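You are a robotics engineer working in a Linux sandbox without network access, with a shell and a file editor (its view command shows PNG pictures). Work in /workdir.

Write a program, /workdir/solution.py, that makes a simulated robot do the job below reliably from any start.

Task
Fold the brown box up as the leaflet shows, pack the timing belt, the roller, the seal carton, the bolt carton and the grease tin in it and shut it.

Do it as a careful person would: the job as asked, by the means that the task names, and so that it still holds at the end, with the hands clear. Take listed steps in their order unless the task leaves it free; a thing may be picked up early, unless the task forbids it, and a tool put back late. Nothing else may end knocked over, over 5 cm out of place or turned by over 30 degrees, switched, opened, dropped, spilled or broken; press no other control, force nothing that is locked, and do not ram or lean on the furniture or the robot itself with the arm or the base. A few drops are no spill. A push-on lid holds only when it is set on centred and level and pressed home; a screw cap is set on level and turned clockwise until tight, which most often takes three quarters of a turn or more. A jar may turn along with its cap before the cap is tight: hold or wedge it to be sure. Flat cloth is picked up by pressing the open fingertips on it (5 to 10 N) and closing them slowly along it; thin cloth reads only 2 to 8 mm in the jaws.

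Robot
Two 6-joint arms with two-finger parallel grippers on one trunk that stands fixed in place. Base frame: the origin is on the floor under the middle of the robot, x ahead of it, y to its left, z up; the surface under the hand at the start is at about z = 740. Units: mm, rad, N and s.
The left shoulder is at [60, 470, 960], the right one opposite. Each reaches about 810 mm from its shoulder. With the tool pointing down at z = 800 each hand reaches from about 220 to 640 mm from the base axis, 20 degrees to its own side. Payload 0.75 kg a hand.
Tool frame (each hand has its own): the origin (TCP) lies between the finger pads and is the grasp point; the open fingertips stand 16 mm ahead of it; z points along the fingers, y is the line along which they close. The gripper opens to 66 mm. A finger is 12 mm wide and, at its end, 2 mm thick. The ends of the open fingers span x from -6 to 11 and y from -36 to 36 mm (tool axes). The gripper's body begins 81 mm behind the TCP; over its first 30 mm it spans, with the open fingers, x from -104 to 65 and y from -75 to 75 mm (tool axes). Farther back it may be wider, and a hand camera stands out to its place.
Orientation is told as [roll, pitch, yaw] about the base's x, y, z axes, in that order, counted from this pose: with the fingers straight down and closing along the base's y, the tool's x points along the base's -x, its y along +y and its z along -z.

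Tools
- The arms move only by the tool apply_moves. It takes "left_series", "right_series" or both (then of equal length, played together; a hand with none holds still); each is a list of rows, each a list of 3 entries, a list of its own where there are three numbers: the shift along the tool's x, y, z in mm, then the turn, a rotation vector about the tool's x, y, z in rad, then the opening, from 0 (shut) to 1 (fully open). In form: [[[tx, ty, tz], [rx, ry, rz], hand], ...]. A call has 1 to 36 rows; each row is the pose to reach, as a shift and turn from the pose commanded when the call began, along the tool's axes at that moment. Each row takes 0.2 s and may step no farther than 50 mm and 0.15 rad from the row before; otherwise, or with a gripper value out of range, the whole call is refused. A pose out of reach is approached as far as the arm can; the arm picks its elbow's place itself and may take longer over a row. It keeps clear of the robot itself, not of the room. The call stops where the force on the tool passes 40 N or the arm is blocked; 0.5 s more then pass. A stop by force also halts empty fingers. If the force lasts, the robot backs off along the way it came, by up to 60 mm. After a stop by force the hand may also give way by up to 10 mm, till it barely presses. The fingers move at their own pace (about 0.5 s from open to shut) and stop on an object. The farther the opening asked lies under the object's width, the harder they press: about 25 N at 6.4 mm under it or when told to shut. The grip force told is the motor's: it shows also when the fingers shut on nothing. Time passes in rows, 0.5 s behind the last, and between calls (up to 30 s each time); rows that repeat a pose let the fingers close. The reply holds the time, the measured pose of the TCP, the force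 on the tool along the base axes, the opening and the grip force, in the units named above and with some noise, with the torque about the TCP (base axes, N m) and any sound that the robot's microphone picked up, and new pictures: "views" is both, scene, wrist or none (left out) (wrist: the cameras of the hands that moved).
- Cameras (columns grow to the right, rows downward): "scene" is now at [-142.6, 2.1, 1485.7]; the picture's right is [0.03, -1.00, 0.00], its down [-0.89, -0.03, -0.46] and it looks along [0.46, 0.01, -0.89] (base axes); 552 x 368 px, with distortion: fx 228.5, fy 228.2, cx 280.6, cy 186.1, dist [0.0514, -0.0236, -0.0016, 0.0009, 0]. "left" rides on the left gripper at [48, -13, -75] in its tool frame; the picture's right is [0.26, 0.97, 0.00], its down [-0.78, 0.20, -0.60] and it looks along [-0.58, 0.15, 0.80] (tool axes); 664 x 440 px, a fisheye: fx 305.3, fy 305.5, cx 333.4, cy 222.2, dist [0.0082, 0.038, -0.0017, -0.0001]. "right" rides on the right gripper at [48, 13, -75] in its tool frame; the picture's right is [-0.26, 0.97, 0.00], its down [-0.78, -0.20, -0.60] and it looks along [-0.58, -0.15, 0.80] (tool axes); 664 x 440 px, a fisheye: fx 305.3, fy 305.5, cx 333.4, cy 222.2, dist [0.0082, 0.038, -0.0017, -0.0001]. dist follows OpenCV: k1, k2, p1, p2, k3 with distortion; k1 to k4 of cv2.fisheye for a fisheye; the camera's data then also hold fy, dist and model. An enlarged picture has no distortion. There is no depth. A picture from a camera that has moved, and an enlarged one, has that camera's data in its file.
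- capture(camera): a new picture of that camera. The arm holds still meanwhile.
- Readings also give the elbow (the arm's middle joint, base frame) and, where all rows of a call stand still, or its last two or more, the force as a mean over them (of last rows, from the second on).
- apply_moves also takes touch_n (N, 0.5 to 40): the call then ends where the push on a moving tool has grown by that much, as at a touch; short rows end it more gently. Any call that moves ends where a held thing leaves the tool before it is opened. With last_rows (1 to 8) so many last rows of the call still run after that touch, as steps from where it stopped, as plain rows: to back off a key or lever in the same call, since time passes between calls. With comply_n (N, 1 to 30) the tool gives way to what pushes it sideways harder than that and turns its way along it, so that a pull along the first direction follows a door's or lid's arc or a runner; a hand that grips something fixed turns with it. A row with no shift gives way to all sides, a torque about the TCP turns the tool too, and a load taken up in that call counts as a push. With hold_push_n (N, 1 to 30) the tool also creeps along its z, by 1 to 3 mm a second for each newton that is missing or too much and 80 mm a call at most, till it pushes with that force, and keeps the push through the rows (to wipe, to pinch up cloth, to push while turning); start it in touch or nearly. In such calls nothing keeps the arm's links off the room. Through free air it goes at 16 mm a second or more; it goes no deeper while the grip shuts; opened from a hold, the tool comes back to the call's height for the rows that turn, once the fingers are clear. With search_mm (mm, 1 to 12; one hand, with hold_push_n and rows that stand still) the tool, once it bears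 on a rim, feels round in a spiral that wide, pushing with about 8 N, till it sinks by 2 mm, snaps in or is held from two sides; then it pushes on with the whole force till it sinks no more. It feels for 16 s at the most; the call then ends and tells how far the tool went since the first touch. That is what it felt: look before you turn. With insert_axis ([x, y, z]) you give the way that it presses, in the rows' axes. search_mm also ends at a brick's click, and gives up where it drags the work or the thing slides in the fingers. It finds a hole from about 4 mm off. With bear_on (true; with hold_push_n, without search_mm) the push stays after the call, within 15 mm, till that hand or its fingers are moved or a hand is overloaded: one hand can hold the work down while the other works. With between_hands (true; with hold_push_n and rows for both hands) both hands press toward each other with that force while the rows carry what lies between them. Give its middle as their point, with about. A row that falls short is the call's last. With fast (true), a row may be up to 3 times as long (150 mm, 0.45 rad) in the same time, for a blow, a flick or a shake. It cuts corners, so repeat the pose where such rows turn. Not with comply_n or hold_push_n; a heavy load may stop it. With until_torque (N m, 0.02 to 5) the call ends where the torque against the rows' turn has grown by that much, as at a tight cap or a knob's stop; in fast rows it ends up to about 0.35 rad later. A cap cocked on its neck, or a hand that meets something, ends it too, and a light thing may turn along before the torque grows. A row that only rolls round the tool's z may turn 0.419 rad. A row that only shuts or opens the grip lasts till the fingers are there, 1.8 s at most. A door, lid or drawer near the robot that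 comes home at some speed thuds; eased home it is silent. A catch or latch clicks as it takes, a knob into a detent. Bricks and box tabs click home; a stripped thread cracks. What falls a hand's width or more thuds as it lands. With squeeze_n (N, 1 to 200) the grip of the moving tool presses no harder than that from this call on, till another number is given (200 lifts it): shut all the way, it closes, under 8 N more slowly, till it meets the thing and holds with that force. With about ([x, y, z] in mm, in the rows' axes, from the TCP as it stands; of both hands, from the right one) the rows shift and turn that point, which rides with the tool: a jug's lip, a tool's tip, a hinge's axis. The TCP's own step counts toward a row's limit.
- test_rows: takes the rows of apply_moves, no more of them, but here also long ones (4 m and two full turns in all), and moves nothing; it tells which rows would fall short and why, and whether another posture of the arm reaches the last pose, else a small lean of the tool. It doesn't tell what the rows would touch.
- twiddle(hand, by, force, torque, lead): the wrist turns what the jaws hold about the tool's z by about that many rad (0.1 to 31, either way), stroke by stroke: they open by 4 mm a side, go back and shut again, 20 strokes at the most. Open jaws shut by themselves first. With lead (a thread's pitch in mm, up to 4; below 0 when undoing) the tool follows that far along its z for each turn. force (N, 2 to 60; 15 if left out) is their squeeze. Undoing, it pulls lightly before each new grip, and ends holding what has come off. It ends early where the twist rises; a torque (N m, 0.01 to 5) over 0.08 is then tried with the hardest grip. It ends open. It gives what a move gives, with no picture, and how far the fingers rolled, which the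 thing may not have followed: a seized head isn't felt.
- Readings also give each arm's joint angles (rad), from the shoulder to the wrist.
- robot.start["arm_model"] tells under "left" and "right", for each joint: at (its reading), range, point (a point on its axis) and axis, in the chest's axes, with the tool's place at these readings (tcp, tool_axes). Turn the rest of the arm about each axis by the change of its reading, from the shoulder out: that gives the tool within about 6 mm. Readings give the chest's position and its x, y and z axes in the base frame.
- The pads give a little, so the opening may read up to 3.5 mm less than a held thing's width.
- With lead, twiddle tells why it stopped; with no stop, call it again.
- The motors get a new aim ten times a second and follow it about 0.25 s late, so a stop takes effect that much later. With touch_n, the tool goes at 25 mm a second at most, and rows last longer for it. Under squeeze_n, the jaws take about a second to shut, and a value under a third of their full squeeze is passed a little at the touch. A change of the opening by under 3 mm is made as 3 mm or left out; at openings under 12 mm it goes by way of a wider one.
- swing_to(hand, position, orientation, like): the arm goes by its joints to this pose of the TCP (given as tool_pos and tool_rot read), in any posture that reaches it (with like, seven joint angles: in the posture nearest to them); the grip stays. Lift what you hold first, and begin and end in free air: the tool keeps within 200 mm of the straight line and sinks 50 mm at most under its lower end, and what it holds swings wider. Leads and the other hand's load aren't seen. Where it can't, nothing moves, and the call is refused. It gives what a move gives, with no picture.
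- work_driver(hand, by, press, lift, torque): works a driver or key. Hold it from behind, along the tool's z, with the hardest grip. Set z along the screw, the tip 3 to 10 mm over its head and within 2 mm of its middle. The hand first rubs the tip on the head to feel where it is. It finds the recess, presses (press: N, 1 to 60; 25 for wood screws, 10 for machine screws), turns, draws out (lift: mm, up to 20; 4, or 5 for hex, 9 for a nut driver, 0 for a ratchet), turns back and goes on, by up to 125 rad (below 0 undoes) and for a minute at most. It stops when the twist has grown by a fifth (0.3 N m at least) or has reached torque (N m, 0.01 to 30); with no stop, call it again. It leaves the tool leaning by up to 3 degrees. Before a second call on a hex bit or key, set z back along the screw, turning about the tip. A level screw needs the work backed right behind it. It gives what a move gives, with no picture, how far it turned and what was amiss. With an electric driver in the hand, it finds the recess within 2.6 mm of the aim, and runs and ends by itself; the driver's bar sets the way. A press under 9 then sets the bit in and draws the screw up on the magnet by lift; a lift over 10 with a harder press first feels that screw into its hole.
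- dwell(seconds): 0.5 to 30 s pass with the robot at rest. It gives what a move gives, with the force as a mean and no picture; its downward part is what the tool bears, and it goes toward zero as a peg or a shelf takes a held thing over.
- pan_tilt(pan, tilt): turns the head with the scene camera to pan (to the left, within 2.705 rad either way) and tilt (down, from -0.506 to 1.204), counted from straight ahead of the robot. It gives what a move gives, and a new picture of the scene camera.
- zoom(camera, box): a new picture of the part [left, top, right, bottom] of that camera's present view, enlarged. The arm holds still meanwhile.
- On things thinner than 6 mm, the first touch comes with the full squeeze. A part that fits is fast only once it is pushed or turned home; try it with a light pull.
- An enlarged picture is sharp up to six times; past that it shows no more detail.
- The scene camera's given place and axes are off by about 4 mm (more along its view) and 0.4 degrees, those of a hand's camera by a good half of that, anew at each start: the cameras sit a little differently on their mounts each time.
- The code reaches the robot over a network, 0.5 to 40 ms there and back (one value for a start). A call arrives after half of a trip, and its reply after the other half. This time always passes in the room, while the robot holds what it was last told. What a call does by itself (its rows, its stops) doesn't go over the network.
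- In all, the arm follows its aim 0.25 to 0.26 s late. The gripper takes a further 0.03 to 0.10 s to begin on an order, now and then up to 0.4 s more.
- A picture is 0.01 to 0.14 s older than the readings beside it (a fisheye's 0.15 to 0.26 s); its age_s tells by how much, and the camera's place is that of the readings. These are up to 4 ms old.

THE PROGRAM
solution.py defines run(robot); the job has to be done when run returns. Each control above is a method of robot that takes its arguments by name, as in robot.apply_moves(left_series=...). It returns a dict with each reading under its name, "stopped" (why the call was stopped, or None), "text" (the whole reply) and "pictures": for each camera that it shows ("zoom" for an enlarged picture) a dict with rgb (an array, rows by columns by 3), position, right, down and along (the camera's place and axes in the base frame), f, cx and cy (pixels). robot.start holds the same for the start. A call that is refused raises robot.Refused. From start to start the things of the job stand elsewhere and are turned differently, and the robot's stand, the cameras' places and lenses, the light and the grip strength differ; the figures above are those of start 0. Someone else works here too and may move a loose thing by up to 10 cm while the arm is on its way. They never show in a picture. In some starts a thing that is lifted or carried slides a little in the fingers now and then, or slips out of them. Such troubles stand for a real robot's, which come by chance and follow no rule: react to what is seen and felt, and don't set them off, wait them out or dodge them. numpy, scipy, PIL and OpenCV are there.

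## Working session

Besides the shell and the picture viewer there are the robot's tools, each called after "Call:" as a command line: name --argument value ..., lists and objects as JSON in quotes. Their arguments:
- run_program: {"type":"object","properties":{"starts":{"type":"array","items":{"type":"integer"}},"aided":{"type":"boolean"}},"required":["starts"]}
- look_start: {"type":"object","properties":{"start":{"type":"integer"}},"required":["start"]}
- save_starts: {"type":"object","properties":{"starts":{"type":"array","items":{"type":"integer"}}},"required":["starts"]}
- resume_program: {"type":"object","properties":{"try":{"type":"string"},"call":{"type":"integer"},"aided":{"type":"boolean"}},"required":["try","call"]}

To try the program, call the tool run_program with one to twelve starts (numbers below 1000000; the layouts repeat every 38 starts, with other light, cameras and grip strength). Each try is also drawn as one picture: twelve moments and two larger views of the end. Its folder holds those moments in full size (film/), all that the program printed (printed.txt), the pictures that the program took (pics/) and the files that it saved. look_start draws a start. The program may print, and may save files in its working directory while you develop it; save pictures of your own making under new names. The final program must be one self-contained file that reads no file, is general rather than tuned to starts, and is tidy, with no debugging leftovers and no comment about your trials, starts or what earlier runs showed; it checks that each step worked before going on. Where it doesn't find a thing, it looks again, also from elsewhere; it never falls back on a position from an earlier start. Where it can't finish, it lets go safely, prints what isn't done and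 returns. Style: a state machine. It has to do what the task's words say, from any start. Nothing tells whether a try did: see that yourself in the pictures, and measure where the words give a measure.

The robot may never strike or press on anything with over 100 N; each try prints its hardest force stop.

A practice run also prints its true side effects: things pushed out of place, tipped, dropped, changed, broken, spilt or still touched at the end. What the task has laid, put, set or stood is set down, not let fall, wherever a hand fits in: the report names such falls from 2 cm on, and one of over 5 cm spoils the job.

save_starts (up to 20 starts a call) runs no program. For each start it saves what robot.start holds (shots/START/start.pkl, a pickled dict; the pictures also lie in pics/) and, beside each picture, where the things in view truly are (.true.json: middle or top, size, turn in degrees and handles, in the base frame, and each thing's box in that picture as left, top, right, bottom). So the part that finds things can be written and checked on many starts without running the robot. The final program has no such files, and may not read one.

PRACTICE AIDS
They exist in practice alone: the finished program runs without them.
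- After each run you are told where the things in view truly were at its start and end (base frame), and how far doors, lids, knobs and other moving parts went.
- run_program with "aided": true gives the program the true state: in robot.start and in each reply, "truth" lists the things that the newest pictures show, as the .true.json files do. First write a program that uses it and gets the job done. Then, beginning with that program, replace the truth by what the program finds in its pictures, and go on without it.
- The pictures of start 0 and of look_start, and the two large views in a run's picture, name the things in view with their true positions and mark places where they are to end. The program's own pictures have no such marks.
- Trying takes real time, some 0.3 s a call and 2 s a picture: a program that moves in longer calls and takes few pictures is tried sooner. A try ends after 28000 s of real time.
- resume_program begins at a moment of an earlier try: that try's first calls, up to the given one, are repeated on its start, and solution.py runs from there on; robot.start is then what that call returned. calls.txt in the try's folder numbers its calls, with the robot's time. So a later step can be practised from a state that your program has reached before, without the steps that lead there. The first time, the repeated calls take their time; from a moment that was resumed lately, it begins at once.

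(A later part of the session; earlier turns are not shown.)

```bash
cd /workdir && ls && wc -l src/*.py && grep -n "def steady" -A48 src/p5_skills.py src/p6_job.py | head -120
```

```text
dev
pics
runs
shots
solution.py
src
src_bak_131
src_bak_139
start0
   302 src/p1_model.py
   323 src/p2_arms.py
   377 src/p3_vision.py
   159 src/p4_bench.py
   693 src/p5_skills.py
   302 src/p6_job.py
  2156 total
src/p5_skills.py:349:    def steady(self, arm, side):
src/p5_skills.py-350-        """Take hold of a side wall, press the box down on the table and draw the wall out to make room for its wing."""
src/p5_skills.py-351-        box = self.bench.box
src/p5_skills.py-352-
src/p5_skills.py-353-        def ways(closing):
src/p5_skills.py-354-            return [Way(box.at(side * HALF_X, -35, 32), box.tool(closing * EX, -35 * EY), 22)]
src/p5_skills.py-355-
src/p5_skills.py-356-        way = ways(self.easiest(arm, (1, -1), ways))[0]
src/p5_skills.py-357-        self.approach(arm, way._replace(tip=way.tip + 40 * UP))
src/p5_skills.py-358-        way = arm.descend(way, (30, 20, 8))
src/p5_skills.py-359-        outward = Way(way.tip, rotation(0.1 * side * box.axes[:, 1]) @ way.axes, 0, box.axes @ (5 * side, 0, -12), 4)
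src/p5_skills.py-360-        arm.move(way, way._replace(opening=0, rows=7), way._replace(opening=0, push=-12 * UP), outward, squeeze_n=15)
src/p5_skills.py-361-        if not 1 < arm.width < 5:
src/p5_skills.py-362-            raise Trouble('the side wall is not in the fingers')
src/p5_skills.py-363-
src/p5_skills.py-364-    def lift_lid(self, arm):
src/p5_skills.py-365-        """Take the lid by its near wing and bend it up, so that a finger fits under it."""
src/p5_skills.py-366-        box = self.bench.box
src/p5_skills.py-367-        start = box.angles['back wall'] + box.angles['lid']
src/p5_skills.py-368-
src/p5_skills.py-369-        def way(bend, opening=0):
src/p5_skills.py-370-            return Way(box.at(-WING_X, *lid_point(0.56 * bend, 0.44 * bend, 125, 20.5)), box.tool(-EX, -0.25 * bend * EY),
src/p5_skills.py-371-                       opening, UP * (bend > start))
src/p5_skills.py-372-
src/p5_skills.py-373-        self.approach(arm, way(start, 26))
src/p5_skills.py-374-        arm.move(way(start)._replace(rows=7), squeeze_n=12)
src/p5_skills.py-375-        arm.move(*map(way, np.linspace(start, 82, 12)[1:]))
src/p5_skills.py-376-        arm.wait(1)
src/p5_skills.py-377-        arm.move(*(way(bend)._replace(push=ZERO) for bend in (70, 58, 47, 37)))
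src/p5_skills.py-378-        self.lift_off(arm, 200, 26)
src/p5_skills.py-379-
src/p5_skills.py-380-    def peg(self, back, lid, along, lean, force=0):
src/p5_skills.py-381-        """The shut fingertips behind the lid, this far along it; their flank bears on its edge while it is low."""
src/p5_skills.py-382-        box, flank = self.bench.box, 102 - lean
src/p5_skills.py-383-        point = lid_point(back, lid, along, -6)
src/p5_skills.py-384-        if flank > back + lid:
src/p5_skills.py-385-            point = lid_point(back, lid, LID, -6) - (LID - along) * heading(flank)
src/p5_skills.py-386-        return Way(box.at(0, *point), box.tool(-EX, lean * EY), 0, box.axes @ np.r_[0, force * heading(back + lid + 90)])
src/p5_skills.py-387-
src/p5_skills.py-388-    def swing_lid(self, arm, stages):
src/p5_skills.py-389-        """Push the lid up and over from behind, through those of these stages that lie ahead of it."""
src/p5_skills.py-390-        box = self.bench.box
src/p5_skills.py-391-        back, lid = box.angles['back wall'], box.angles['lid']
src/p5_skills.py-392-        ahead = [stage for stage in stages if sum(stage[:2]) > back + lid + 5] or stages[-1:]
src/p5_skills.py-393-        first = self.peg(back, lid, *ahead[0][2:4])
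src/p5_skills.py-394-        behind = box.axes @ np.r_[0, heading(max(0, back + lid - 90))]
src/p5_skills.py-395-        arm.travel(Way(first.tip + 50 * behind, first.axes, 0), self.bench.solids(box=True))
src/p5_skills.py-396-        arm.move(first, step=15)
src/p5_skills.py-397-        for way in (self.peg(*stage) for stage in ahead):
```

```bash
cd /workdir && cat src/p2_arms.py
```

```text
# ------------------------------------------------------------------------------------------- the arms

UPPER_ARM, ELBOW_BEND, FOREARM, WRIST = np.hypot(59.55, 300), np.arctan2(59.55, 300), 300.0, 200.0
JOINT_LOW = np.array([-3.03, -1.79, 0.25, -3.0, 0.03, -3.0])
JOINT_HIGH = np.array([3.03, 1.2, 3.08, 3.0, 2.15, 3.0])
COMPLIANCE = np.array([15, 3.3, 3.8, 11, 4.5, 80]) * 1e-3     # rad per N m
LAG_UP = np.array([2, 6, 6, 2, 1, 3]) * 1e-3                  # how far a joint stays behind its aim, rising
LAG_DOWN = np.array([-2, -19, -6, -2, -6, -2]) * 1e-3         # and falling
WEIGHT = np.array([0, 7.5, 7.5, 7.5, 0, 0])                   # N at the hand under which a joint sags
FINGERS_DOWN = np.diag([-1.0, 1.0, -1.0])
OPEN = 66.0
PLATFORM_EDGE, PLATFORM_TOP = 185.0, 813.0
OWN_BODY = [block((-400, -700, 600), (PLATFORM_EDGE, 700, PLATFORM_TOP)),
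            block((0, 410, 800), (120, 530, 1000)), block((0, -530, 800), (120, -410, 1000))]

HAND_SPHERES = np.array([(-2, y, -83, 21) for y in (-57, -29, 0, 29, 57)]
                        + [(x, 0, -113, 28) for x in (-10, -40, -68, -92)]
                        + [(50, 0, -80, 24), (0, 0, -150, 38), (0, 0, -195, 42)], float)
FINGER_SPHERES = np.array([(-14, 14, -48, 15), (10, 14, -48, 15), (0, 9, -24, 14), (2, 6, -5, 9), (3, 2, 10, 6)], float)

# A pose on a straight way: a fingertip's place, the tool's axes, the opening, the force to exert, the rows to take.
Way = namedtuple('Way', 'tip axes opening push rows', defaults=(ZERO, None))
# One row: the true joint angles wanted, the lag and push allowed for, the opening, the joint angles to ask for.
Row = namedtuple('Row', 'joints lag push opening order')


def fingertip(opening, finger=0):
    """The tip of the finger on the tool's +y or -y side (1, -1), or the point between both (0)."""
    return np.array([3.4, finger * opening / 2, 16.0])


class Arm:
    """One soft arm, steered by its true pose: the joints' zero errors, friction and give are allowed for."""

    def __init__(self, body, name):
        self.body, self.name = body, name
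        self.sign = 1.0 if name == 'right' else -1.0
        self.shoulder = np.array([60.0, -self.sign * 470, 960.0])
        self.offsets = np.zeros(6)
        self.load = np.zeros((0, 4))
        self.sent, self.adrift = self.reading(), True
        self.row = Row(self.joints(), (LAG_UP + LAG_DOWN) / 2, ZERO, self.width, None)

    # ---- kinematics

    def forward(self, q):
        """The tool's place and axes, the elbow and the wrist."""
        swing = yaw(self.sign * q[0])
        elbow = self.shoulder + swing @ pitch(q[1] + ELBOW_BEND)[:, 2] * UPPER_ARM
        forearm = swing @ pitch(q[1] + q[2])
        wrist = elbow + forearm[:, 2] * FOREARM
        axes = forearm @ yaw(self.sign * q[3]) @ pitch(q[4]) @ yaw(self.sign * q[5])
        return wrist + axes[:, 2] * WRIST, axes, elbow, wrist

    def inverse(self, place, axes):
        wrist = place - axes[:, 2] * WRIST - self.shoulder
        cosine = np.clip((wrist @ wrist - UPPER_ARM ** 2 - FOREARM ** 2) / (2 * UPPER_ARM * FOREARM), -1, 1)
        bend, swing = np.arccos(cosine), np.arctan2(wrist[1], wrist[0])
        lift = (np.arctan2(np.hypot(*wrist[:2]), wrist[2])
                - np.arctan2(FOREARM * np.sin(bend), UPPER_ARM + FOREARM * cosine))
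        m = (yaw(swing) @ pitch(lift + bend)).T @ axes
        return np.array([self.sign * swing, lift - ELBOW_BEND, bend + ELBOW_BEND,
                         self.sign * np.arctan2(m[1, 2], m[0, 2]), np.arccos(np.clip(m[2, 2], -1, 1)),
                         self.sign * np.arctan2(m[2, 1], -m[2, 0])])

    def solve(self, way, finger=0):
        q = self.inverse(way.tip - way.axes @ fingertip(way.opening, finger), way.axes)
        return q if np.all((q > JOINT_LOW) & (q < JOINT_HIGH)) else None

    def jacobian(self, q):
        place, axes, elbow, wrist = self.forward(q)
        swing = yaw(self.sign * q[0])
        forearm = swing @ pitch(q[1] + q[2])
        joint_axes = np.array([self.sign * UP, swing[:, 1], swing[:, 1], self.sign * forearm[:, 2],
                               (forearm @ yaw(self.sign * q[3]))[:, 1], self.sign * axes[:, 2]])
        levers = place - np.array([self.shoulder, self.shoulder, elbow, wrist, wrist, wrist])
        return np.c_[np.cross(joint_axes, levers) / 1000, joint_axes].T

    def spheres(self, q=None, opening=None):
        """Spheres (x, y, z, radius) that cover the hand, what it carries and the arm."""
        place, axes, elbow, wrist = self.forward(self.row.joints if q is None else q)
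        finger = FINGER_SPHERES + (0, (self.row.opening if opening is None else opening) / 2, 0, 0)
        hand = np.vstack([finger, finger * (1, -1, 1, 1), HAND_SPHERES, self.load])
        hand[:, :3] = hand[:, :3] @ axes.T + place
        links = np.vstack([np.linspace(wrist, elbow, 7)[1:], np.linspace(elbow, self.shoulder, 7)[1:4]])
        return np.vstack([hand, np.c_[links, np.full(len(links), 38)]])

    # ---- readings

    @property
    def other(self):
        return self.body.left if self is self.body.right else self.body.right

    @property
    def width(self):
        return min(OPEN, self.body.last[f'{self.name}_grip_width'])

    @property
    def squeeze(self):
        return self.body.last[f'{self.name}_grasp_force']

    @property
    def force(self):
        return np.array(self.body.last.get(f'{self.name}_mean force', self.body.last[f'{self.name}_ft_force']))

    @property
    def axes(self):
        return self.forward(self.row.joints)[1]

    def reading(self):
        about_x, about_y, about_z = self.body.last[f'{self.name}_tool_rot']
        return (np.array(self.body.last[f'{self.name}_tool_pos'], float),
                yaw(about_z) @ pitch(about_y) @ roll(about_x) @ FINGERS_DOWN)

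    def joints(self):
        q = np.delete(self.body.last[f'{self.name}_joint angles'], 2)
        (place, axes), (rough_place, rough_axes) = self.reading(), self.forward(q)[:2]
        j = self.jacobian(q)
        error = np.r_[(place - rough_place) / 1000, rotation_vector(axes @ rough_axes.T)]
        return q + np.linalg.solve(j.T @ j + 1e-4 * np.eye(6), j.T @ error) + self.offsets

    def tip(self, finger=0):
        place, axes = self.forward(self.joints())[:2]
        return place + axes @ fingertip(self.width, finger)

    def set_offsets(self, offsets):
        self.row = self.row._replace(joints=self.row.joints + offsets - self.offsets)
        self.offsets = offsets

    # ---- planning

    def aim(self, q, lag, wrench=np.zeros(6)):
        """The joint angles to ask for, so that the arm comes to rest at `q` while it exerts this force and torque."""
        j = self.jacobian(q)
        return q - self.offsets + lag + COMPLIANCE * (j.T @ wrench + WEIGHT * j[2])

    def line(self, ways, finger=0, step=25, turn=0.1):
        """Rows that take a fingertip straight from pose to pose."""
        q, lag, push, opening, _ = self.row
        place, axes = self.forward(q)[:2]
        tip, rows = place + axes @ fingertip(opening, finger), []
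        for way in ways:
            spin = rotation_vector(axes.T @ way.axes)
            count = way.rows or int(np.ceil(max(
                1, np.linalg.norm(way.tip - tip) / step, np.linalg.norm(spin) / turn,
                np.linalg.norm(way.push - push) / 6, abs(finger * (way.opening - opening)) / 6)))
            for u in np.arange(1, count + 1) / count:
                now = Way(tip + u * (way.tip - tip), axes @ rotation(u * spin),
                          opening + u * (way.opening - opening), push + u * (way.push - push))
                goal = self.solve(now, finger)
                if goal is None or np.abs(goal - q).max() > 1.5:
                    raise Trouble(f'a pose is out of the {self.name} hand\'s reach')
                lag, q = np.clip(lag + 4 * (goal - q), LAG_DOWN, LAG_UP), goal
                lever = now.axes @ fingertip(now.opening, finger) / 1000
                order = self.aim(q, lag, np.r_[now.push, np.cross(lever, now.push)])
                rows.append(Row(q, lag, now.push, now.opening, order))
            tip, axes, opening, push = way[:4]
        return rows

    def clearance(self, q, opening, solids):
        spheres = self.spheres(q, opening)
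        return min(solids.distance(spheres), sphere_gap(spheres, self.other.spheres()))

    def ease(self, ways, solids, finger=0, room=20):
        """How far a run of poses keeps from the joints' limits and from obstacles: 1 is ample, 0 is not at all."""
        limits, free, before = 1.0, 1.0, None
        for way in ways:
            q = self.solve(way, finger)
            if q is None or (before is not None and np.abs(q - before).max() > 2):
                return -9.0
            limits = min(limits, min(*(q - JOINT_LOW), *(JOINT_HIGH - q), q[2] - JOINT_LOW[2] - 0.15) / 0.3)
            free, before = min(free, self.clearance(q, way.opening, solids) / room), q
        return 0.9 * min(limits, free) + 0.1 * max(limits, free)

    def between(self, a, b, fine=1):
        stride = np.linalg.norm(self.forward(a)[0] - self.forward(b)[0])
        return np.linspace(a, b, 1 + int(np.ceil(fine * max(1, np.abs(b - a).sum() / 0.2, stride / 35))))[1:]

    def route(self, goal, opening, solids, margin):
        """Joint angles to pass on a free way to `goal`, found by growing a tree from each end."""
        start, random = self.row.joints, np.random.default_rng(0)
        ends = [(q, self.clearance(q, opening, solids)) for q in (start, goal)]

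        def free(a, b):
            return all(self.clearance(q, opening, solids)
                       > min(margin, *(room - 2 + 20 * np.abs(q - end)[:3].sum() for end, room in ends))
                       for q in random.permutation(self.between(a, b, 2)))

        if free(start, goal):
            return [goal]
        trees = [[start]], [[goal]]
        for n in range(500):
            spread = min(1.0, 0.15 + n / 120)
            q = start + np.clip(random.uniform(-0.3, 1.3), 0, 1) * (goal - start)
            q = q + spread * random.normal((-0.1, -0.3, 0, 0, 0, 0), (0.25, 0.2, 0.25, 0.3, 0.3, 0.4))
            q = np.clip(q, JOINT_LOW + 0.12, JOINT_HIGH - 0.05)
            if self.clearance(q, opening, solids) < margin / 2:
                continue
            joined = []
            for tree in trees:
                nearest = min(tree, key=lambda path: np.abs(path[-1] - q) @ (3, 3, 3, 1, 1, 0.5))
                branch = next((path for path in (tree[0], nearest) if free(path[-1], q)), None)
                if branch:
                    tree.append(branch + [q])
                    joined.append(tree[-1])
            if len(joined) == 2:
                return joined[0][1:] + joined[1][-2::-1]
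        raise Trouble(f'no free way for the {self.name} hand')

    # ---- moving

    def move(self, *ways, finger=0, step=25, turn=0.1, **options):
        if not self.body.play({self: self.line(ways, finger, step, turn)}, **options):
            self.body.play({self: self.line(ways[-1:], finger, step, turn)}, **options)

    def shift(self, by, opening=None, push=ZERO, rows=None, **options):
        """Move from where the hand truly is, keeping its orientation."""
        opening = self.row.opening if opening is None else opening
        self.move(Way(self.tip() + by, self.axes, opening, push, rows), **options)

    def anchor(self):
        """Rows count from the commanded pose, which is known only roughly at first and after a stop: set it outright."""
        place, axes = self.sent
        self.adrift = False
        self.body.last = self.body.robot.swing_to(
            hand=self.name, position=place.tolist(), like=list(self.body.last[f'{self.name}_joint angles']),
            orientation=Rotation.from_matrix(axes @ FINGERS_DOWN).as_euler('xyz').tolist())
        if self.body.last['stopped']:
            self.body.halted([self])

    def travel(self, way, solids, finger=0, margin=15):
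        """Go to a pose through free air."""
        goal = self.solve(way, finger)
        if goal is None:
            raise Trouble(f'a pose is out of the {self.name} hand\'s reach')
        if self.adrift:
            self.anchor()
        q, rows = self.row.joints, []
        for corner in self.route(goal, self.width if len(self.load) else way.opening, solids, margin):
            lag = np.clip(self.row.lag + 4 * (corner - q), LAG_DOWN, LAG_UP)
            rows += [Row(p, lag, ZERO, way.opening, self.aim(p, lag)) for p in [*self.between(q, corner), corner]]
            q = corner
        self.body.play({self: rows})

    def wait(self, seconds, **options):
        self.body.play({self: [self.row._replace(order=None)] * max(1, round(seconds / 0.2))}, **options)

    def descend(self, way, levels, finger=0):
        """Go down toward a pose by stages, taking up the arm's error on the way; returns the pose to ask for."""
        bias = np.zeros(3)
        for stage, level in enumerate(levels):
            self.move(way._replace(tip=way.tip + level * UP + bias), finger=finger, step=10)
            error = way.tip + level * UP - self.tip(finger)
            if stage and error[2] < -9:
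                raise Trouble(f'the {self.name} hand came down on something')
            bias += 0.8 * error
        return way._replace(tip=way.tip + bias)

    def bear(self, way, force, finger=0):
        """Come down on something and push until the motors report this force; returns the push that this takes."""
        push = way.push - 0.6 * force * UP
        self.move(way._replace(push=push), way._replace(push=push, rows=3), finger=finger, step=5)
        push = push - np.clip(force - self.force[2], 0, 0.6 * force) * UP
        self.move(way._replace(push=push), finger=finger)
        return push


class Body:
    """Both arms and the link to the robot."""

    def __init__(self, robot):
        self.robot, self.last, self.clicks = robot, robot.start, 0
        self.left, self.right = self.arms = Arm(self, 'left'), Arm(self, 'right')

    def play(self, plans, **options):
        """Run rows on one arm or both. False: card slid out of the fingers. Any other stop raises Trouble."""
        series = {arm: self.fill(arm, rows) for arm, rows in plans.items()}
        length = max(map(len, series.values()))
        for first in range(0, length, 36):
            part = {arm: (steps + steps[-1:] * length)[first:min(first + 36, length)] for arm, steps in series.items()}
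            for arm, steps in part.items():
                start, axes = arm.sent
                options[f'{arm.name}_series'] = [
                    [(axes.T @ (place - start)).tolist(), rotation_vector(axes.T @ turned).tolist(),
                     float(np.clip(row.opening / OPEN, 0, 1))] for (place, turned), row in steps]
            self.last = self.robot.apply_moves(**options)
            for arm, steps in part.items():
                arm.sent, arm.row = steps[-1]
            self.clicks += sum(line.count('click') for line in self.last['text'].split('\n') if 'heard' in line)
            if self.last['stopped'] or 'out of reach' in self.last['text']:
                return self.halted(series)
        return True

    @staticmethod
    def fill(arm, rows):
        """The tool poses to ask for, with more of them wherever a row would be too long."""
        (place, axes), steps = arm.sent, []
        for row in rows:
            goal, goal_axes = (place, axes) if row.order is None else arm.forward(row.order)[:2]
            spin = rotation_vector(axes.T @ goal_axes)
            count = 1 + int(max(np.linalg.norm(goal - place) / 48, np.linalg.norm(spin) / 0.145))
            steps += [((place + u * (goal - place), axes @ rotation(u * spin)), row)
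                      for u in np.arange(1, count + 1) / count]
            place, axes = goal, goal_axes
        return steps

    def halted(self, moving):
        """After a stop the robot counts from where the hands are, so a hand that was pressing is told again."""
        stopped, slipped = self.last['stopped'], 'held thing' in self.last['text']
        pressing = {arm: [arm.row._replace(order=arm.inverse(*arm.sent))] * 2 for arm in self.arms if arm not in moving}
        for arm in self.arms if stopped else moving:
            arm.sent, arm.adrift = arm.reading(), True
            if arm in moving or not slipped:
                arm.row = arm.row._replace(joints=arm.joints(), push=ZERO)
        if not slipped:
            raise Trouble(f'a move was stopped: {stopped or "out of reach"}')
        if pressing and not self.play(pressing):
            self.play(pressing)
        if any(len(arm.load) for arm in moving):
            raise Trouble('a part slipped out of the fingers')
        return False
```

```bash
cd /workdir && cat src/p5_skills.py | sed -n 1,470p
```

```text
# ------------------------------------------------------------------------------------------- using the hands

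class Hands:
    """Moves that every step needs."""

    def __init__(self, body, bench):
        self.body, self.bench = body, bench
        self.left, self.right = body.arms

    def easiest(self, arm, options, ways, liking=lambda option: 0):
        """The option whose ways the arm takes with the most room to spare."""
        solids = self.bench.solids()
        ease, option = max(((arm.ease(ways(option), solids) + liking(option), option) for option in options),
                           key=lambda entry: entry[0])
        if ease < -0.5:
            raise Trouble(f'the {arm.name} hand cannot get to its work')
        return option

    def approach(self, arm, way, finger=0, height=70):
        """Go to a pose from straight above."""
        above = Way(np.r_[way.tip[:2], max(way.tip[2], TABLE + height)], way.axes, way.opening)
        arm.travel(above, self.bench.solids(box=True), finger)
        if way.tip[2] < above.tip[2]:
            arm.move(way, finger=finger)

    def lift_off(self, arm, height=80, opening=None):
        """Stop pushing, then rise."""
        tip, opening = arm.tip(), arm.row.opening if opening is None else opening
        arm.move(Way(tip, arm.axes, opening), Way(np.r_[tip[:2], max(tip[2], TABLE + height)], arm.axes, opening),
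                 squeeze_n=200)

    def park(self, *arms):
        for arm in arms or self.body.arms:
            rest = Way(np.array([280, -arm.sign * 500, 1020]), FINGERS_DOWN, OPEN)
            if np.linalg.norm(arm.tip() - rest.tip) > 30:
                arm.travel(rest, self.bench.solids(box=self.bench.box is not None))

    def withdraw(self, arm):
        """Let go of whatever the hand touches and back it out of the work."""
        opening = min(OPEN, arm.width + 12) if arm.width > 1.5 else 0
        arm.load = arm.load[:0]
        tip, back = arm.tip(), -arm.axes[:, 2]
        arm.row = arm.row._replace(opening=opening)
        for way_out in back / max(back[2], 0.5), UP:
            ways = [Way(tip, arm.axes, opening, rows=3), Way(tip + way_out * max(20, TABLE + 90 - tip[2]), arm.axes, opening)]
            if all(arm.solve(way) is not None for way in ways):
                return arm.move(*ways, squeeze_n=200)
        arm.wait(0.6, squeeze_n=200)

    def hold(self, arm, spot, closing, lean, opening, force):
        """Pin the blank to the table with both fingertips at this spot, the wrist leaning along Y."""
        box = self.bench.box
        way = Way(box.at(*spot, 4 + 5 * abs(np.sin(np.radians(lean)))), box.tool(closing, lean * EY), opening)
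        self.approach(arm, way._replace(tip=way.tip + 10 * UP))
        arm.bear(way, force)
        if arm.tip()[2] > way.tip[2] + 8:
            raise Trouble(f'the {arm.name} hand came down on something')

    def peer(self, arm, y, *loose, height=90):
        """Measure the box with this hand's camera above its middle line. Notices if the box has moved away."""
        box = self.bench.box

        def ways(option):
            side, lean = option
            return [Way(box.at(0, y, height), box.tool(side * EX, -side * lean * EY), OPEN)]

        def near(option):
            q = arm.solve(ways(option)[0])
            return 0 if q is None else -0.1 * np.abs(q - arm.row.joints).max() + 0.002 * option[1]

        arm.travel(ways(self.easiest(arm, product((1, -1), (15, 0, -15)), ways, liking=near))[0],
                   self.bench.solids(box=True))
        self.bench.look(*loose, arm=arm)
        if np.linalg.norm(self.bench.box.origin - box.origin) > 20:
            raise Trouble('the box has been moved')
        return self.bench.box.angles

    def drag(self, goal):
        """Slide the blank over the table with the fingertips of both hands, pulling harder until they are there."""
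        box, holds = self.bench.box, {}
        poses = [box.changed(share * (goal.place - box.place)) for share in np.linspace(0, 1, 5)]
        for arm, y in (self.right, -25), (self.left, 235):
            def way(pose, option):
                x, closing, lean = option
                return Way(pose.at(x, y, 4), pose.tool(closing * EY, -lean * EX), OPEN)

            option = self.easiest(arm, product((-40, 0, 40), (1, -1), (0, 15)), lambda o: [way(box, o), way(goal, o)],
                                  liking=lambda o: -0.002 * (abs(o[0]) + o[2]))
            holds[arm] = [way(pose, option) for pose in poses]
            self.approach(arm, holds[arm][0]._replace(tip=holds[arm][0].tip + 10 * UP))
        self.body.play({arm: arm.line([ways[0]._replace(push=-12 * UP)], step=5) for arm, ways in holds.items()})
        if any(arm.tip()[2] > TABLE + 14 for arm in holds):
            raise Trouble('a hand came down on something')
        tips = np.array([[way.tip for way in ways] for ways in holds.values()])
        tips[:, :, 2] = [[arm.tip()[2]] for arm in holds]
        shifts = tips[:, -1] - tips[:, 0]
        targets = shifts + [arm.tip() for arm in holds]

        def pulls(presses):
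            return np.stack([sliding_pulls(pose, goal.place - box.place, hands, presses)
                             for pose, hands in zip(poses, tips.swapaxes(0, 1))], 1)

        def slip(presses):
            return (np.linalg.norm(pulls(presses), axis=2).mean(1) / presses).max() + 0.01 * presses.max()

        presses = min((np.array([press, 25 - press]) for press in range(7, 19)), key=slip)
        # A hand that lags while it pushes away from its shoulder digs in, so that part of a pull gets a head start.
        away = np.array([[unit((arm.tip() - arm.shoulder) * (1, 1, 0))] for arm in holds])
        head_start = 0.15 * away * np.maximum(0, (pulls(presses) * away).sum(2, keepdims=True))
        rows, first = 2 + int(np.linalg.norm(shifts, axis=1).max() / 40), 0
        for friction in np.arange(0.45, 1.05, 0.08):
            pushes = friction * pulls(presses) + head_start - presses[:, None, None] * UP
            self.body.play({arm: arm.line([Way(tip, way.axes, OPEN, push, rows)
                                           for tip, way, push in zip(tips[n], ways, pushes[n])][first:])
                            for n, (arm, ways) in enumerate(holds.items())})
            rows, first = 2, -1
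            if ((targets - [arm.tip() for arm in holds]) * shifts).sum() < 1.5 * np.linalg.norm(shifts, axis=1).sum():
                break
        self.body.play({arm: arm.line([Way(arm.tip(), arm.axes, OPEN, -12 * UP, 2), Way(arm.tip(), arm.axes, OPEN, rows=3),
                                       Way(arm.tip() + 70 * UP, arm.axes, OPEN)]) for arm in holds})
        self.bench.move_box(goal.changed(angles=box.angles))


def sliding_pulls(box, motion, hands, presses):
    """The pulls at two hands that keep the blank sliding this way, for a coefficient of friction of 1."""
    feet = np.array([box.at(x, y, 0) for y in (-HALF_Y, HALF_Y, 140, 310) for x in (-HALF_X, HALF_X)])
    forces = np.array([unit(np.r_[motion[:2], 0] + np.cross(motion[2] * UP, foot - box.origin)) * load
                       for foot, load in zip(feet, np.repeat(presses / 4, 4))])
    span = hands[1] - hands[0]
    couple = np.cross(np.cross(feet - hands.mean(0), forces).sum(0) * UP, span) / (span @ span)
    along = span * (forces.sum(0) @ span) / (span @ span)
    return (forces.sum(0) - along) / 2 + np.array([-couple, couple]) + np.outer(presses / presses.sum(), along)


# A flap that lies flat at first: a point on its crease, the way in from there, its length, the wrist's lean,
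# the crease's stiffness in N m per rad, how far below the flap's edge the finger pushes, how far it is overfolded.
Flap = namedtuple('Flap', 'name hinge inward length lean stiffness depth overfold')


class Folding(Hands):
    """Ways of bending the card."""

    def finger_for(self, arm, ways):
        """Which finger (1 or -1) goes on the inner side; the camera is best on the hand's low side."""
        return self.easiest(arm, (1, -1), ways, liking=lambda inner: -0.01 * np.sign(ways(inner)[0].axes[2, 0]))

    def pinch(self, arm, flap, angle, vigour, inset=10, farthest=45):
        """Press one finger down inside the crease, push the other against the flap's edge and roll the edge up."""
        box = self.bench.box
        anchor, press = box.at(*(flap.hinge + inset * flap.inward)) + 4 * UP, -10 * UP

        def edge(bend):
            c, s = heading(bend)
            return np.array([inset + flap.length * c + 1.5 * s, flap.length * s - 1.5 * c - 1.5])

        def way(inner, tilt, width, under=0):
            axes = rotation(np.cross(UP, box.axes @ flap.inward) * np.radians(tilt)) @ box.tool(inner * flap.inward, flap.lean)
            return Way(anchor - inner * axes[:, 1] * under / 2, axes, width - under, press)

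        def middle(way, inner):
            return way._replace(tip=way.tip - inner * way.axes[:, 1] * way.opening / 2)

        inner = self.finger_for(arm, lambda side: [middle(way(side, tilt, 55), side) for tilt in (-2, 20, 45)])
        wide, heights = min(OPEN, inset + flap.length + 8), []
        self.approach(arm, Way(anchor + 12 * UP, way(inner, -6, wide).axes, wide), inner, height=60)
        for finger, probe in (-inner, way(inner, -6, wide)._replace(tip=anchor + 3.5 * UP)), (inner, way(inner, 1, wide)):
            arm.move(probe, probe._replace(rows=2), finger=inner, step=5)
            heights.append(arm.tip(finger)[2])
        level = np.degrees((heights[0] - heights[1]) / wide) - 1
        up_finger = edge(angle) @ heading(90 + level)
        width = edge(angle) @ heading(level) - 0.087 * up_finger
        arm.move(way(inner, level, wide), way(inner, level, width + 1), finger=inner)
        press = (-13 if angle > 5 else -20) * UP + vigour * box.axes @ flap.inward
        arm.move(way(inner, level, width), way(inner, level, width - 3, 6), finger=inner, squeeze_n=vigour + 4)
        up_finger, stroke = up_finger if angle > 5 else -1, []
        for bend in np.arange(angle + 5, 150, 5):
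            out, up = edge(bend)
            lifted = np.degrees(np.arctan2(up, out) - np.arcsin(up_finger / np.hypot(out, up)))
            if lifted <= farthest:
                tilt, reached = lifted, bend
                stroke.append(way(inner, tilt, edge(bend) @ heading(tilt) - 0.087 * up_finger - 3, 6))
        arm.move(*stroke, finger=inner)
        press = -12 * UP
        arm.move(way(inner, tilt, OPEN), finger=inner, squeeze_n=200)
        back = way(inner, tilt / 2, OPEN)
        arm.move(back, back._replace(push=ZERO), Way(anchor + 50 * UP, back.axes, OPEN), finger=inner)
        return max(angle, spring_back(reached))

    def sweep(self, arm, flap, start, top):
        """Push a flap that already stands up a little round its crease with one finger, as far as `top`."""
        box = self.bench.box
        hinge, inward = box.at(*flap.hinge[:2], CARD / 2), box.axes @ flap.inward
        bent, bias = start / 0.68 + 15, np.zeros(3)

        def directions(angle):
            c, s = heading(angle)
            return UP * s - inward * c, UP * c + inward * s

        def way(inner, angle):
            along, normal = directions(angle)
            depth = max(np.interp(angle, (25, 70), (0, flap.depth)), min(start / 3, 6))
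            tip = hinge + flap.length * along - 1.5 * normal - depth * directions(max(angle, 85))[0]
            force = 1000 * flap.stiffness * spring(angle, bent) / (flap.length - depth * (angle > 85))
            force += np.interp(angle, (133, 145, 160), (0, 5, 8)) * ('side' in flap.name)
            return Way(tip + bias, box.tool(inner * flap.inward, flap.lean), OPEN,
                       force * normal - along * np.interp(angle, (30, 65), (8, 0)))

        inner = self.finger_for(arm, lambda side: [
            way(side, angle)._replace(tip=way(side, angle).tip + 33 * inward) for angle in (start, 90, top)])
        first = way(inner, start)
        outside_flap = Way(first.tip - 9 * inward, first.axes, OPEN, rows=2)
        self.approach(arm, Way(outside_flap.tip + 8 * UP, first.axes, OPEN), -inner)
        arm.move(outside_flap, first._replace(push=first.push / 2, rows=3), first._replace(rows=2), finger=-inner)
        angle = start
        for goal in (30, 60, 90, top - 30, top - 12, top - 4, top, top, top):
            if angle <= goal <= top:
                arm.move(*(way(inner, a) for a in np.linspace(angle, goal, int((goal - angle) / 6) + 2)[1:]), finger=-inner)
                angle = goal
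                if angle >= 60 and np.linalg.norm(arm.force) < 18:
                    error, (along, normal) = way(inner, angle).tip - bias - arm.tip(-inner), directions(angle)
                    bias += 0.9 * normal * (error @ normal) + 0.3 * along * (error @ along) * (angle >= 90)
        arm.wait(2)
        rest, bent = max(start, spring_back(top)), max(bent, top)
        for goal in np.linspace(top, rest, 3)[1:]:
            bias *= 0.3
            arm.move(*(way(inner, a) for a in np.linspace(angle, goal, 6)[1:]), finger=-inner)
            angle = goal
        clear = way(inner, rest).tip - 12 * inward
        arm.move(Way(clear, first.axes, OPEN), Way(clear + 50 * UP, first.axes, OPEN), finger=-inner)
        return rest

    def raise_flap(self, arm, flap, least, viewpoint, carried=()):
        """Bend a flap until it rests at `least` or more. `carried` are creases that may bend along with it."""
        top, slips = flap.overfold, 0
        for rounds_left in reversed(range(8)):
            angle = self.peer(arm, viewpoint, flap.name, *carried)[flap.name]
            if angle >= least:
                return
            if not rounds_left:
                break
            if angle < 4:
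                lean, vigour = ((1, 10), (1.5, 13), (0, 13))[slips % 3]
                angle, slips = self.pinch(arm, flap._replace(lean=lean * flap.lean), 0, vigour), slips + 1
            elif angle < 24:
                angle = self.pinch(arm, flap, angle, 10)
            else:
                angle, top = self.sweep(arm, flap, angle, top), min(top + 3, flap.overfold + 8)
            self.bench.expect(**{flap.name: angle}, **dict.fromkeys(carried, -36 * (angle > 80)))
        raise Trouble(f'the {flap.name} does not stay up')

    def turn_ear(self, arm, side, row, start, top):
        """Push an ear (at X = side, Y = row, each 1 or -1) in round its upright crease with one finger."""
        box, finger, bias, bent = self.bench.box, -side * row, np.zeros(3), start / 0.68 + 15
        root = box.at(side * 103, row * EAR_Y, 17)

        def directions(angle):
            c, s = heading(angle)
            return box.axes @ (-side * s, row * c, 0), box.axes @ (-side * c, -row * s, 0)

        def way(angle, lean):
            (along, normal), (c, s) = directions(angle), heading(angle)
            tip = root + 45 * along - (1.5 + 4.2 * abs(s) + 2 * max(0, -c)) * normal - np.interp(angle, (40, 140), (0, 4)) * UP
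            return Way(tip + bias, box.tool(-row * EX, row * lean * EY), OPEN, normal * 130 * spring(angle, bent) / 45)

        def between_fingers(lean):
            return [way(a, lean)._replace(tip=way(a, lean).tip - side * 33 * box.axes[:, 0]) for a in (start, 60, top)]

        lean = self.easiest(arm, (27, 35, 42, 48), between_fingers, liking=lambda lean: -0.015 * lean)
        beside = Way(way(start, lean).tip - 20 * directions(start)[1], way(start, lean).axes, OPEN)
        self.approach(arm, beside, finger)
        bias += beside.tip - arm.tip(finger)
        angle = start - 4
        arm.move(way(angle, lean), finger=finger)
        for goal in (0, 30, 70, 90, top - 38, top - 18, top - 6, top):
            if goal > angle:
                arm.move(*(way(a, lean) for a in np.linspace(angle, goal, int((goal - angle) / 9) + 2)[1:]), finger=finger)
                angle, (along, normal), error = goal, directions(goal), way(goal, lean).tip - bias - arm.tip(finger)
                if error @ normal > 24:
                    raise Trouble('an ear is stuck')
                # An ear that stays far behind has caught on the floor with its foot; rising, the finger frees it.
                bias += 6 * UP if error @ normal > 10 else 0.8 * error - 0.5 * along * (error @ along)
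        arm.wait(2)
        rest, bent = spring_back(top), top
        for goal in (top - 25, rest - 13):
            bias *= 0.3
            arm.move(*(way(a, lean) for a in np.linspace(angle, goal, 5)[1:]), finger=finger)
            angle = goal
        arm.move(Way(way(angle, lean).tip - 65 * beside.axes[:, 2], beside.axes, OPEN), finger=finger)
        return rest

    def roll_front(self, arm, x):
        """Lift the inner wall's edge and roll the front wall up and over the ears."""
        box, bias = self.bench.box, np.zeros(3)
        start = np.array([box.angles[name] for name in FRONT])

        def way(angles, lean, opening, depth, force, forward):
            turns = np.cumsum(np.maximum(angles, start))
            end = (-HALF_Y, 1.5) + (heading(turns).T * (-1, 1)).T @ (WALL, WALL_TOP, INNER_WALL)
            normal = heading(turns[2])[::-1]
            back = heading(max(turns[2], 113 - lean) if turns[2] < 100 else turns[2]) * (-1, 1)
            y, z = end - 1.5 * normal - depth * back - (np.interp(turns[2], (150, 200), (2, 0)), 0)
            return Way(box.at(x, y, max(z, 3)) + bias, box.tool(EY, -lean * EY), opening,
                       box.axes @ np.r_[0, force * normal + (forward, 0)])

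        stages = [stage for stage in FRONT_ROLL if sum(stage[0]) > start.sum() - 15]
        first = way(start, *stages[0][1:3], 9, 0, 0)
        behind = np.r_[0, -heading(start.sum())[::-1]] if start.sum() > 60 else -EY
        self.approach(arm, Way(first.tip + 12 * box.axes @ behind, first.axes, first.opening), 1, height=60)
        arm.move(first, finger=1, step=8)
        for *stage, trim in stages:
            arm.move(way(*stage), finger=1, step=8, turn=0.06)
            error = way(*stage).tip - arm.tip(1)
            bias += trim * (error - bias) if trim >= 0 else (2 - error[2]) * UP

    def shove_front(self, arm, x):
        """Stand a front wall that has sprung back upright again: one finger pushes it, the other bears on the inner wall."""
        box = self.bench.box
        behind = Way(box.at(x, -140, 26), box.tool(EY, -30 * EY), OPEN)
        self.approach(arm, behind, -1)
        upright = behind._replace(tip=box.at(x, -96, 38), push=4 * box.axes[:, 1])
        arm.move(upright, upright._replace(axes=box.tool(EY), opening=42), finger=-1, step=6, turn=0.06)

    def lock_front(self, arm, x, thumb):
        """Squeeze both walls together and stroke them down, while the other hand presses on their top."""
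        box = self.bench.box

        def way(y, z, opening, pull=0, press=0, rows=None):
            return Way(box.at(x, y, z), box.tool(EY), opening, -box.axes @ (0, pull, press), rows)

        arm.move(way(-85, 20, 28), way(-85, 8, 28))
        for pull in (0, 8, 16, 24):
            if arm.width > 11:
                arm.move(way(-84.5, 13 if pull else 8, 0, pull, rows=4))
                arm.wait(1)
        if not 7 < arm.width < 12:
            raise Trouble('the inner wall did not come down')
        arm.move(way(-88, 12, 0, rows=2), way(-88, 12, 16, rows=4), way(-88, 22, 16, rows=4))
        arm.move(way(-88, 22, 0, rows=1), way(-88, 22, 0, rows=5), squeeze_n=15)
        self.lift_off(thumb)
        top = thumb.descend(Way(box.at(-65, -87, 50), box.tool(EX, 43 * EY - 8 * EX), 0), (27, 17, 10))
        thumb.move(top._replace(push=-4 * UP, rows=3))
        for force, z in (16, 17), (23, 12), (29, 7):
            self.body.play({thumb: thumb.line([top._replace(push=-force * box.axes @ (0, 0.25, 1), rows=5)]),
                            arm: arm.line([way(-88, z, 0, press=12, rows=5)])})
        thumb.move(top._replace(rows=3), top._replace(tip=top.tip + box.axes @ (0, 30, 30)))
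        arm.move(way(-88, 7, 0, press=5), way(-88, 7, 16, rows=4))
        self.lift_off(arm, opening=30)

    def steady(self, arm, side):
        """Take hold of a side wall, press the box down on the table and draw the wall out to make room for its wing."""
        box = self.bench.box

        def ways(closing):
            return [Way(box.at(side * HALF_X, -35, 32), box.tool(closing * EX, -35 * EY), 22)]

        way = ways(self.easiest(arm, (1, -1), ways))[0]
        self.approach(arm, way._replace(tip=way.tip + 40 * UP))
        way = arm.descend(way, (30, 20, 8))
        outward = Way(way.tip, rotation(0.1 * side * box.axes[:, 1]) @ way.axes, 0, box.axes @ (5 * side, 0, -12), 4)
        arm.move(way, way._replace(opening=0, rows=7), way._replace(opening=0, push=-12 * UP), outward, squeeze_n=15)
        if not 1 < arm.width < 5:
            raise Trouble('the side wall is not in the fingers')

    def lift_lid(self, arm):
        """Take the lid by its near wing and bend it up, so that a finger fits under it."""
        box = self.bench.box
        start = box.angles['back wall'] + box.angles['lid']

        def way(bend, opening=0):
            return Way(box.at(-WING_X, *lid_point(0.56 * bend, 0.44 * bend, 125, 20.5)), box.tool(-EX, -0.25 * bend * EY),
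                       opening, UP * (bend > start))

        self.approach(arm, way(start, 26))
        arm.move(way(start)._replace(rows=7), squeeze_n=12)
        arm.move(*map(way, np.linspace(start, 82, 12)[1:]))
        arm.wait(1)
        arm.move(*(way(bend)._replace(push=ZERO) for bend in (70, 58, 47, 37)))
        self.lift_off(arm, 200, 26)

    def peg(self, back, lid, along, lean, force=0):
        """The shut fingertips behind the lid, this far along it; their flank bears on its edge while it is low."""
        box, flank = self.bench.box, 102 - lean
        point = lid_point(back, lid, along, -6)
        if flank > back + lid:
            point = lid_point(back, lid, LID, -6) - (LID - along) * heading(flank)
        return Way(box.at(0, *point), box.tool(-EX, lean * EY), 0, box.axes @ np.r_[0, force * heading(back + lid + 90)])

    def swing_lid(self, arm, stages):
        """Push the lid up and over from behind, through those of these stages that lie ahead of it."""
        box = self.bench.box
        back, lid = box.angles['back wall'], box.angles['lid']
        ahead = [stage for stage in stages if sum(stage[:2]) > back + lid + 5] or stages[-1:]
        first = self.peg(back, lid, *ahead[0][2:4])
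        behind = box.axes @ np.r_[0, heading(max(0, back + lid - 90))]
        arm.travel(Way(first.tip + 50 * behind, first.axes, 0), self.bench.solids(box=True))
        arm.move(first, step=15)
        for way in (self.peg(*stage) for stage in ahead):
            arm.move(way, step=15)
            if np.linalg.norm(arm.tip() - way.tip) > 14:
                raise Trouble('the lid is stuck')
        arm.wait(4)
        self.bench.expect(back_wall=90, lid=stages[-1][1])

    def tuck_flap(self, arm, backstop):
        """With one finger on the lid and one on the flap, bend the flap in and steer it down behind the front wall."""
        box, opening, bias = self.bench.box, 48, np.zeros(3)

        def on_flap(lid, flap, radius=28):
            return lid_point(90, lid, LID, 0) + radius * heading(90 + lid + flap) + 2 * heading(lid + flap)

        def way(lid, front, forward=0, down=1):
            along = [lid_point(90, lid, s, -2.5) for s in np.arange(100, LID, 0.25)]
            rear = min(along, key=lambda p: abs(np.linalg.norm(p - front) - opening) + 1000 * (p[0] < front[0]))
            lean = np.degrees(np.arctan2(*(rear - front)[::-1]))
            return Way(box.at(0, *rear) + bias, box.tool(EY, -lean * EY), opening, box.axes @ (0, forward, -down))

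        first = way(72, on_flap(72, min(48, box.angles['flap'] - 6)))
        arm.travel(Way(first.tip + 60 * UP, first.axes, opening), self.bench.solids(box=True), 1)
        bias += arm.descend(first._replace(push=ZERO), (45, 30, 15), 1).tip - first.tip
        arm.move(first._replace(tip=first.tip + bias), finger=1, step=5)

        stop = Way(box.at(0, 106, 38), box.tool(-EX, 45 * EY), 0)
        backstop.move(Way(backstop.tip() + 10 * UP, stop.axes, 0), stop._replace(tip=stop.tip + 45 * UP))
        stop = backstop.descend(stop, (30, 15))
        backstop.move(stop, Way(stop.tip - 8.5 * box.axes[:, 1], stop.axes, 0, -2 * box.axes[:, 1], 4))

        def gets_to(lid, front, forward=0, down=1):
            rows = arm.line([way(lid, front, forward, down)], 1, step=5, turn=0.04)
            counter = Way(stop.tip - 8.5 * box.axes[:, 1], stop.axes, 0, -(2 + forward) * box.axes[:, 1], len(rows))
            self.body.play({arm: rows, backstop: backstop.line([counter])})
            error = way(lid, front).tip - bias - arm.tip(1)
            if error[2] > -5:
                bias[:] += 0.4 * error
            return error[2] > -5

        for flap, forward in (60, 1), (80, 3), (104, 4.5):
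            gets_to(72, on_flap(72, flap), forward)
        for farther in (0, 3, 6, 9):
            gets_to(76, on_flap(76, 104, 27) + (farther, 0), 5 + farther / 3)
            if gets_to(80, (farther - 78, 58), 5.5 + farther / 3) and gets_to(83, (-84, 58), 1):
                break
        else:
            raise Trouble('the flap does not go in behind the front wall')
        for stage in (87, (-89, 56), 0, 2), (90, (-89, 52), 0, 4), (90, (-89, 52), 0, 6):
            gets_to(*stage)
        arm.shift(80 * UP)
        backstop.move(Way(backstop.tip() + box.axes @ (0, 30, 10), stop.axes, 0), step=5)
        self.bench.expect(back_wall=90, lid=90, flap=90)


# The front wall's, its top's and the inner wall's angles; the wrist's lean; the opening; how far behind the edge
# the finger pushes; the push on the card and the push toward the box; the share of the error that is taken up.
FRONT_ROLL = (
    ((10, 12, 10), 46, 0, 8, 1, 2, 0),
    ((24, 15, 22), 46, 0, 8, 2, 2, 0.7),
    ((45, 17, 24), 44, 20, 12, 3, 0, 0),
    ((60, 20, 25), 42, 50, 14, 3, 0, 0.7),
    ((70, 26, 27), 40, 66, 14, 3, 0, 0.7),
    ((75, 36, 33), 35, 66, 14, 3, 0, 0.7),
    ((78, 50, 44), 28, 66, 13, 4, 0, 0),
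    ((80, 64, 54), 17, 58, 11, 5, 0, 0),
    ((83, 75, 63), 10, 44, 10, 5, 0, -1),
    ((86, 84, 73), 5, 27, 10, 4, 2, -1),
    ((90, 90, 90), 0, 5, 12, 0, 3, 0),
)
# The back wall's and the lid's angles, how far along the lid the fingertips are, the wrist's lean, the push.
LID_UP = ((28, 10, 150, 48, 1), (47, 13, 150, 48, 1), (62, 14, 150, 48, 1), (76, 14, 140, 48, 1), (90, 12, 130, 45, 1))
LID_OVER = (*LID_UP, (90, 35, 120, 42, 1), (90, 48, 115, 42, 1), (90, 58, 100, 44, 1), (90, 70, 70, 48, 2))
```

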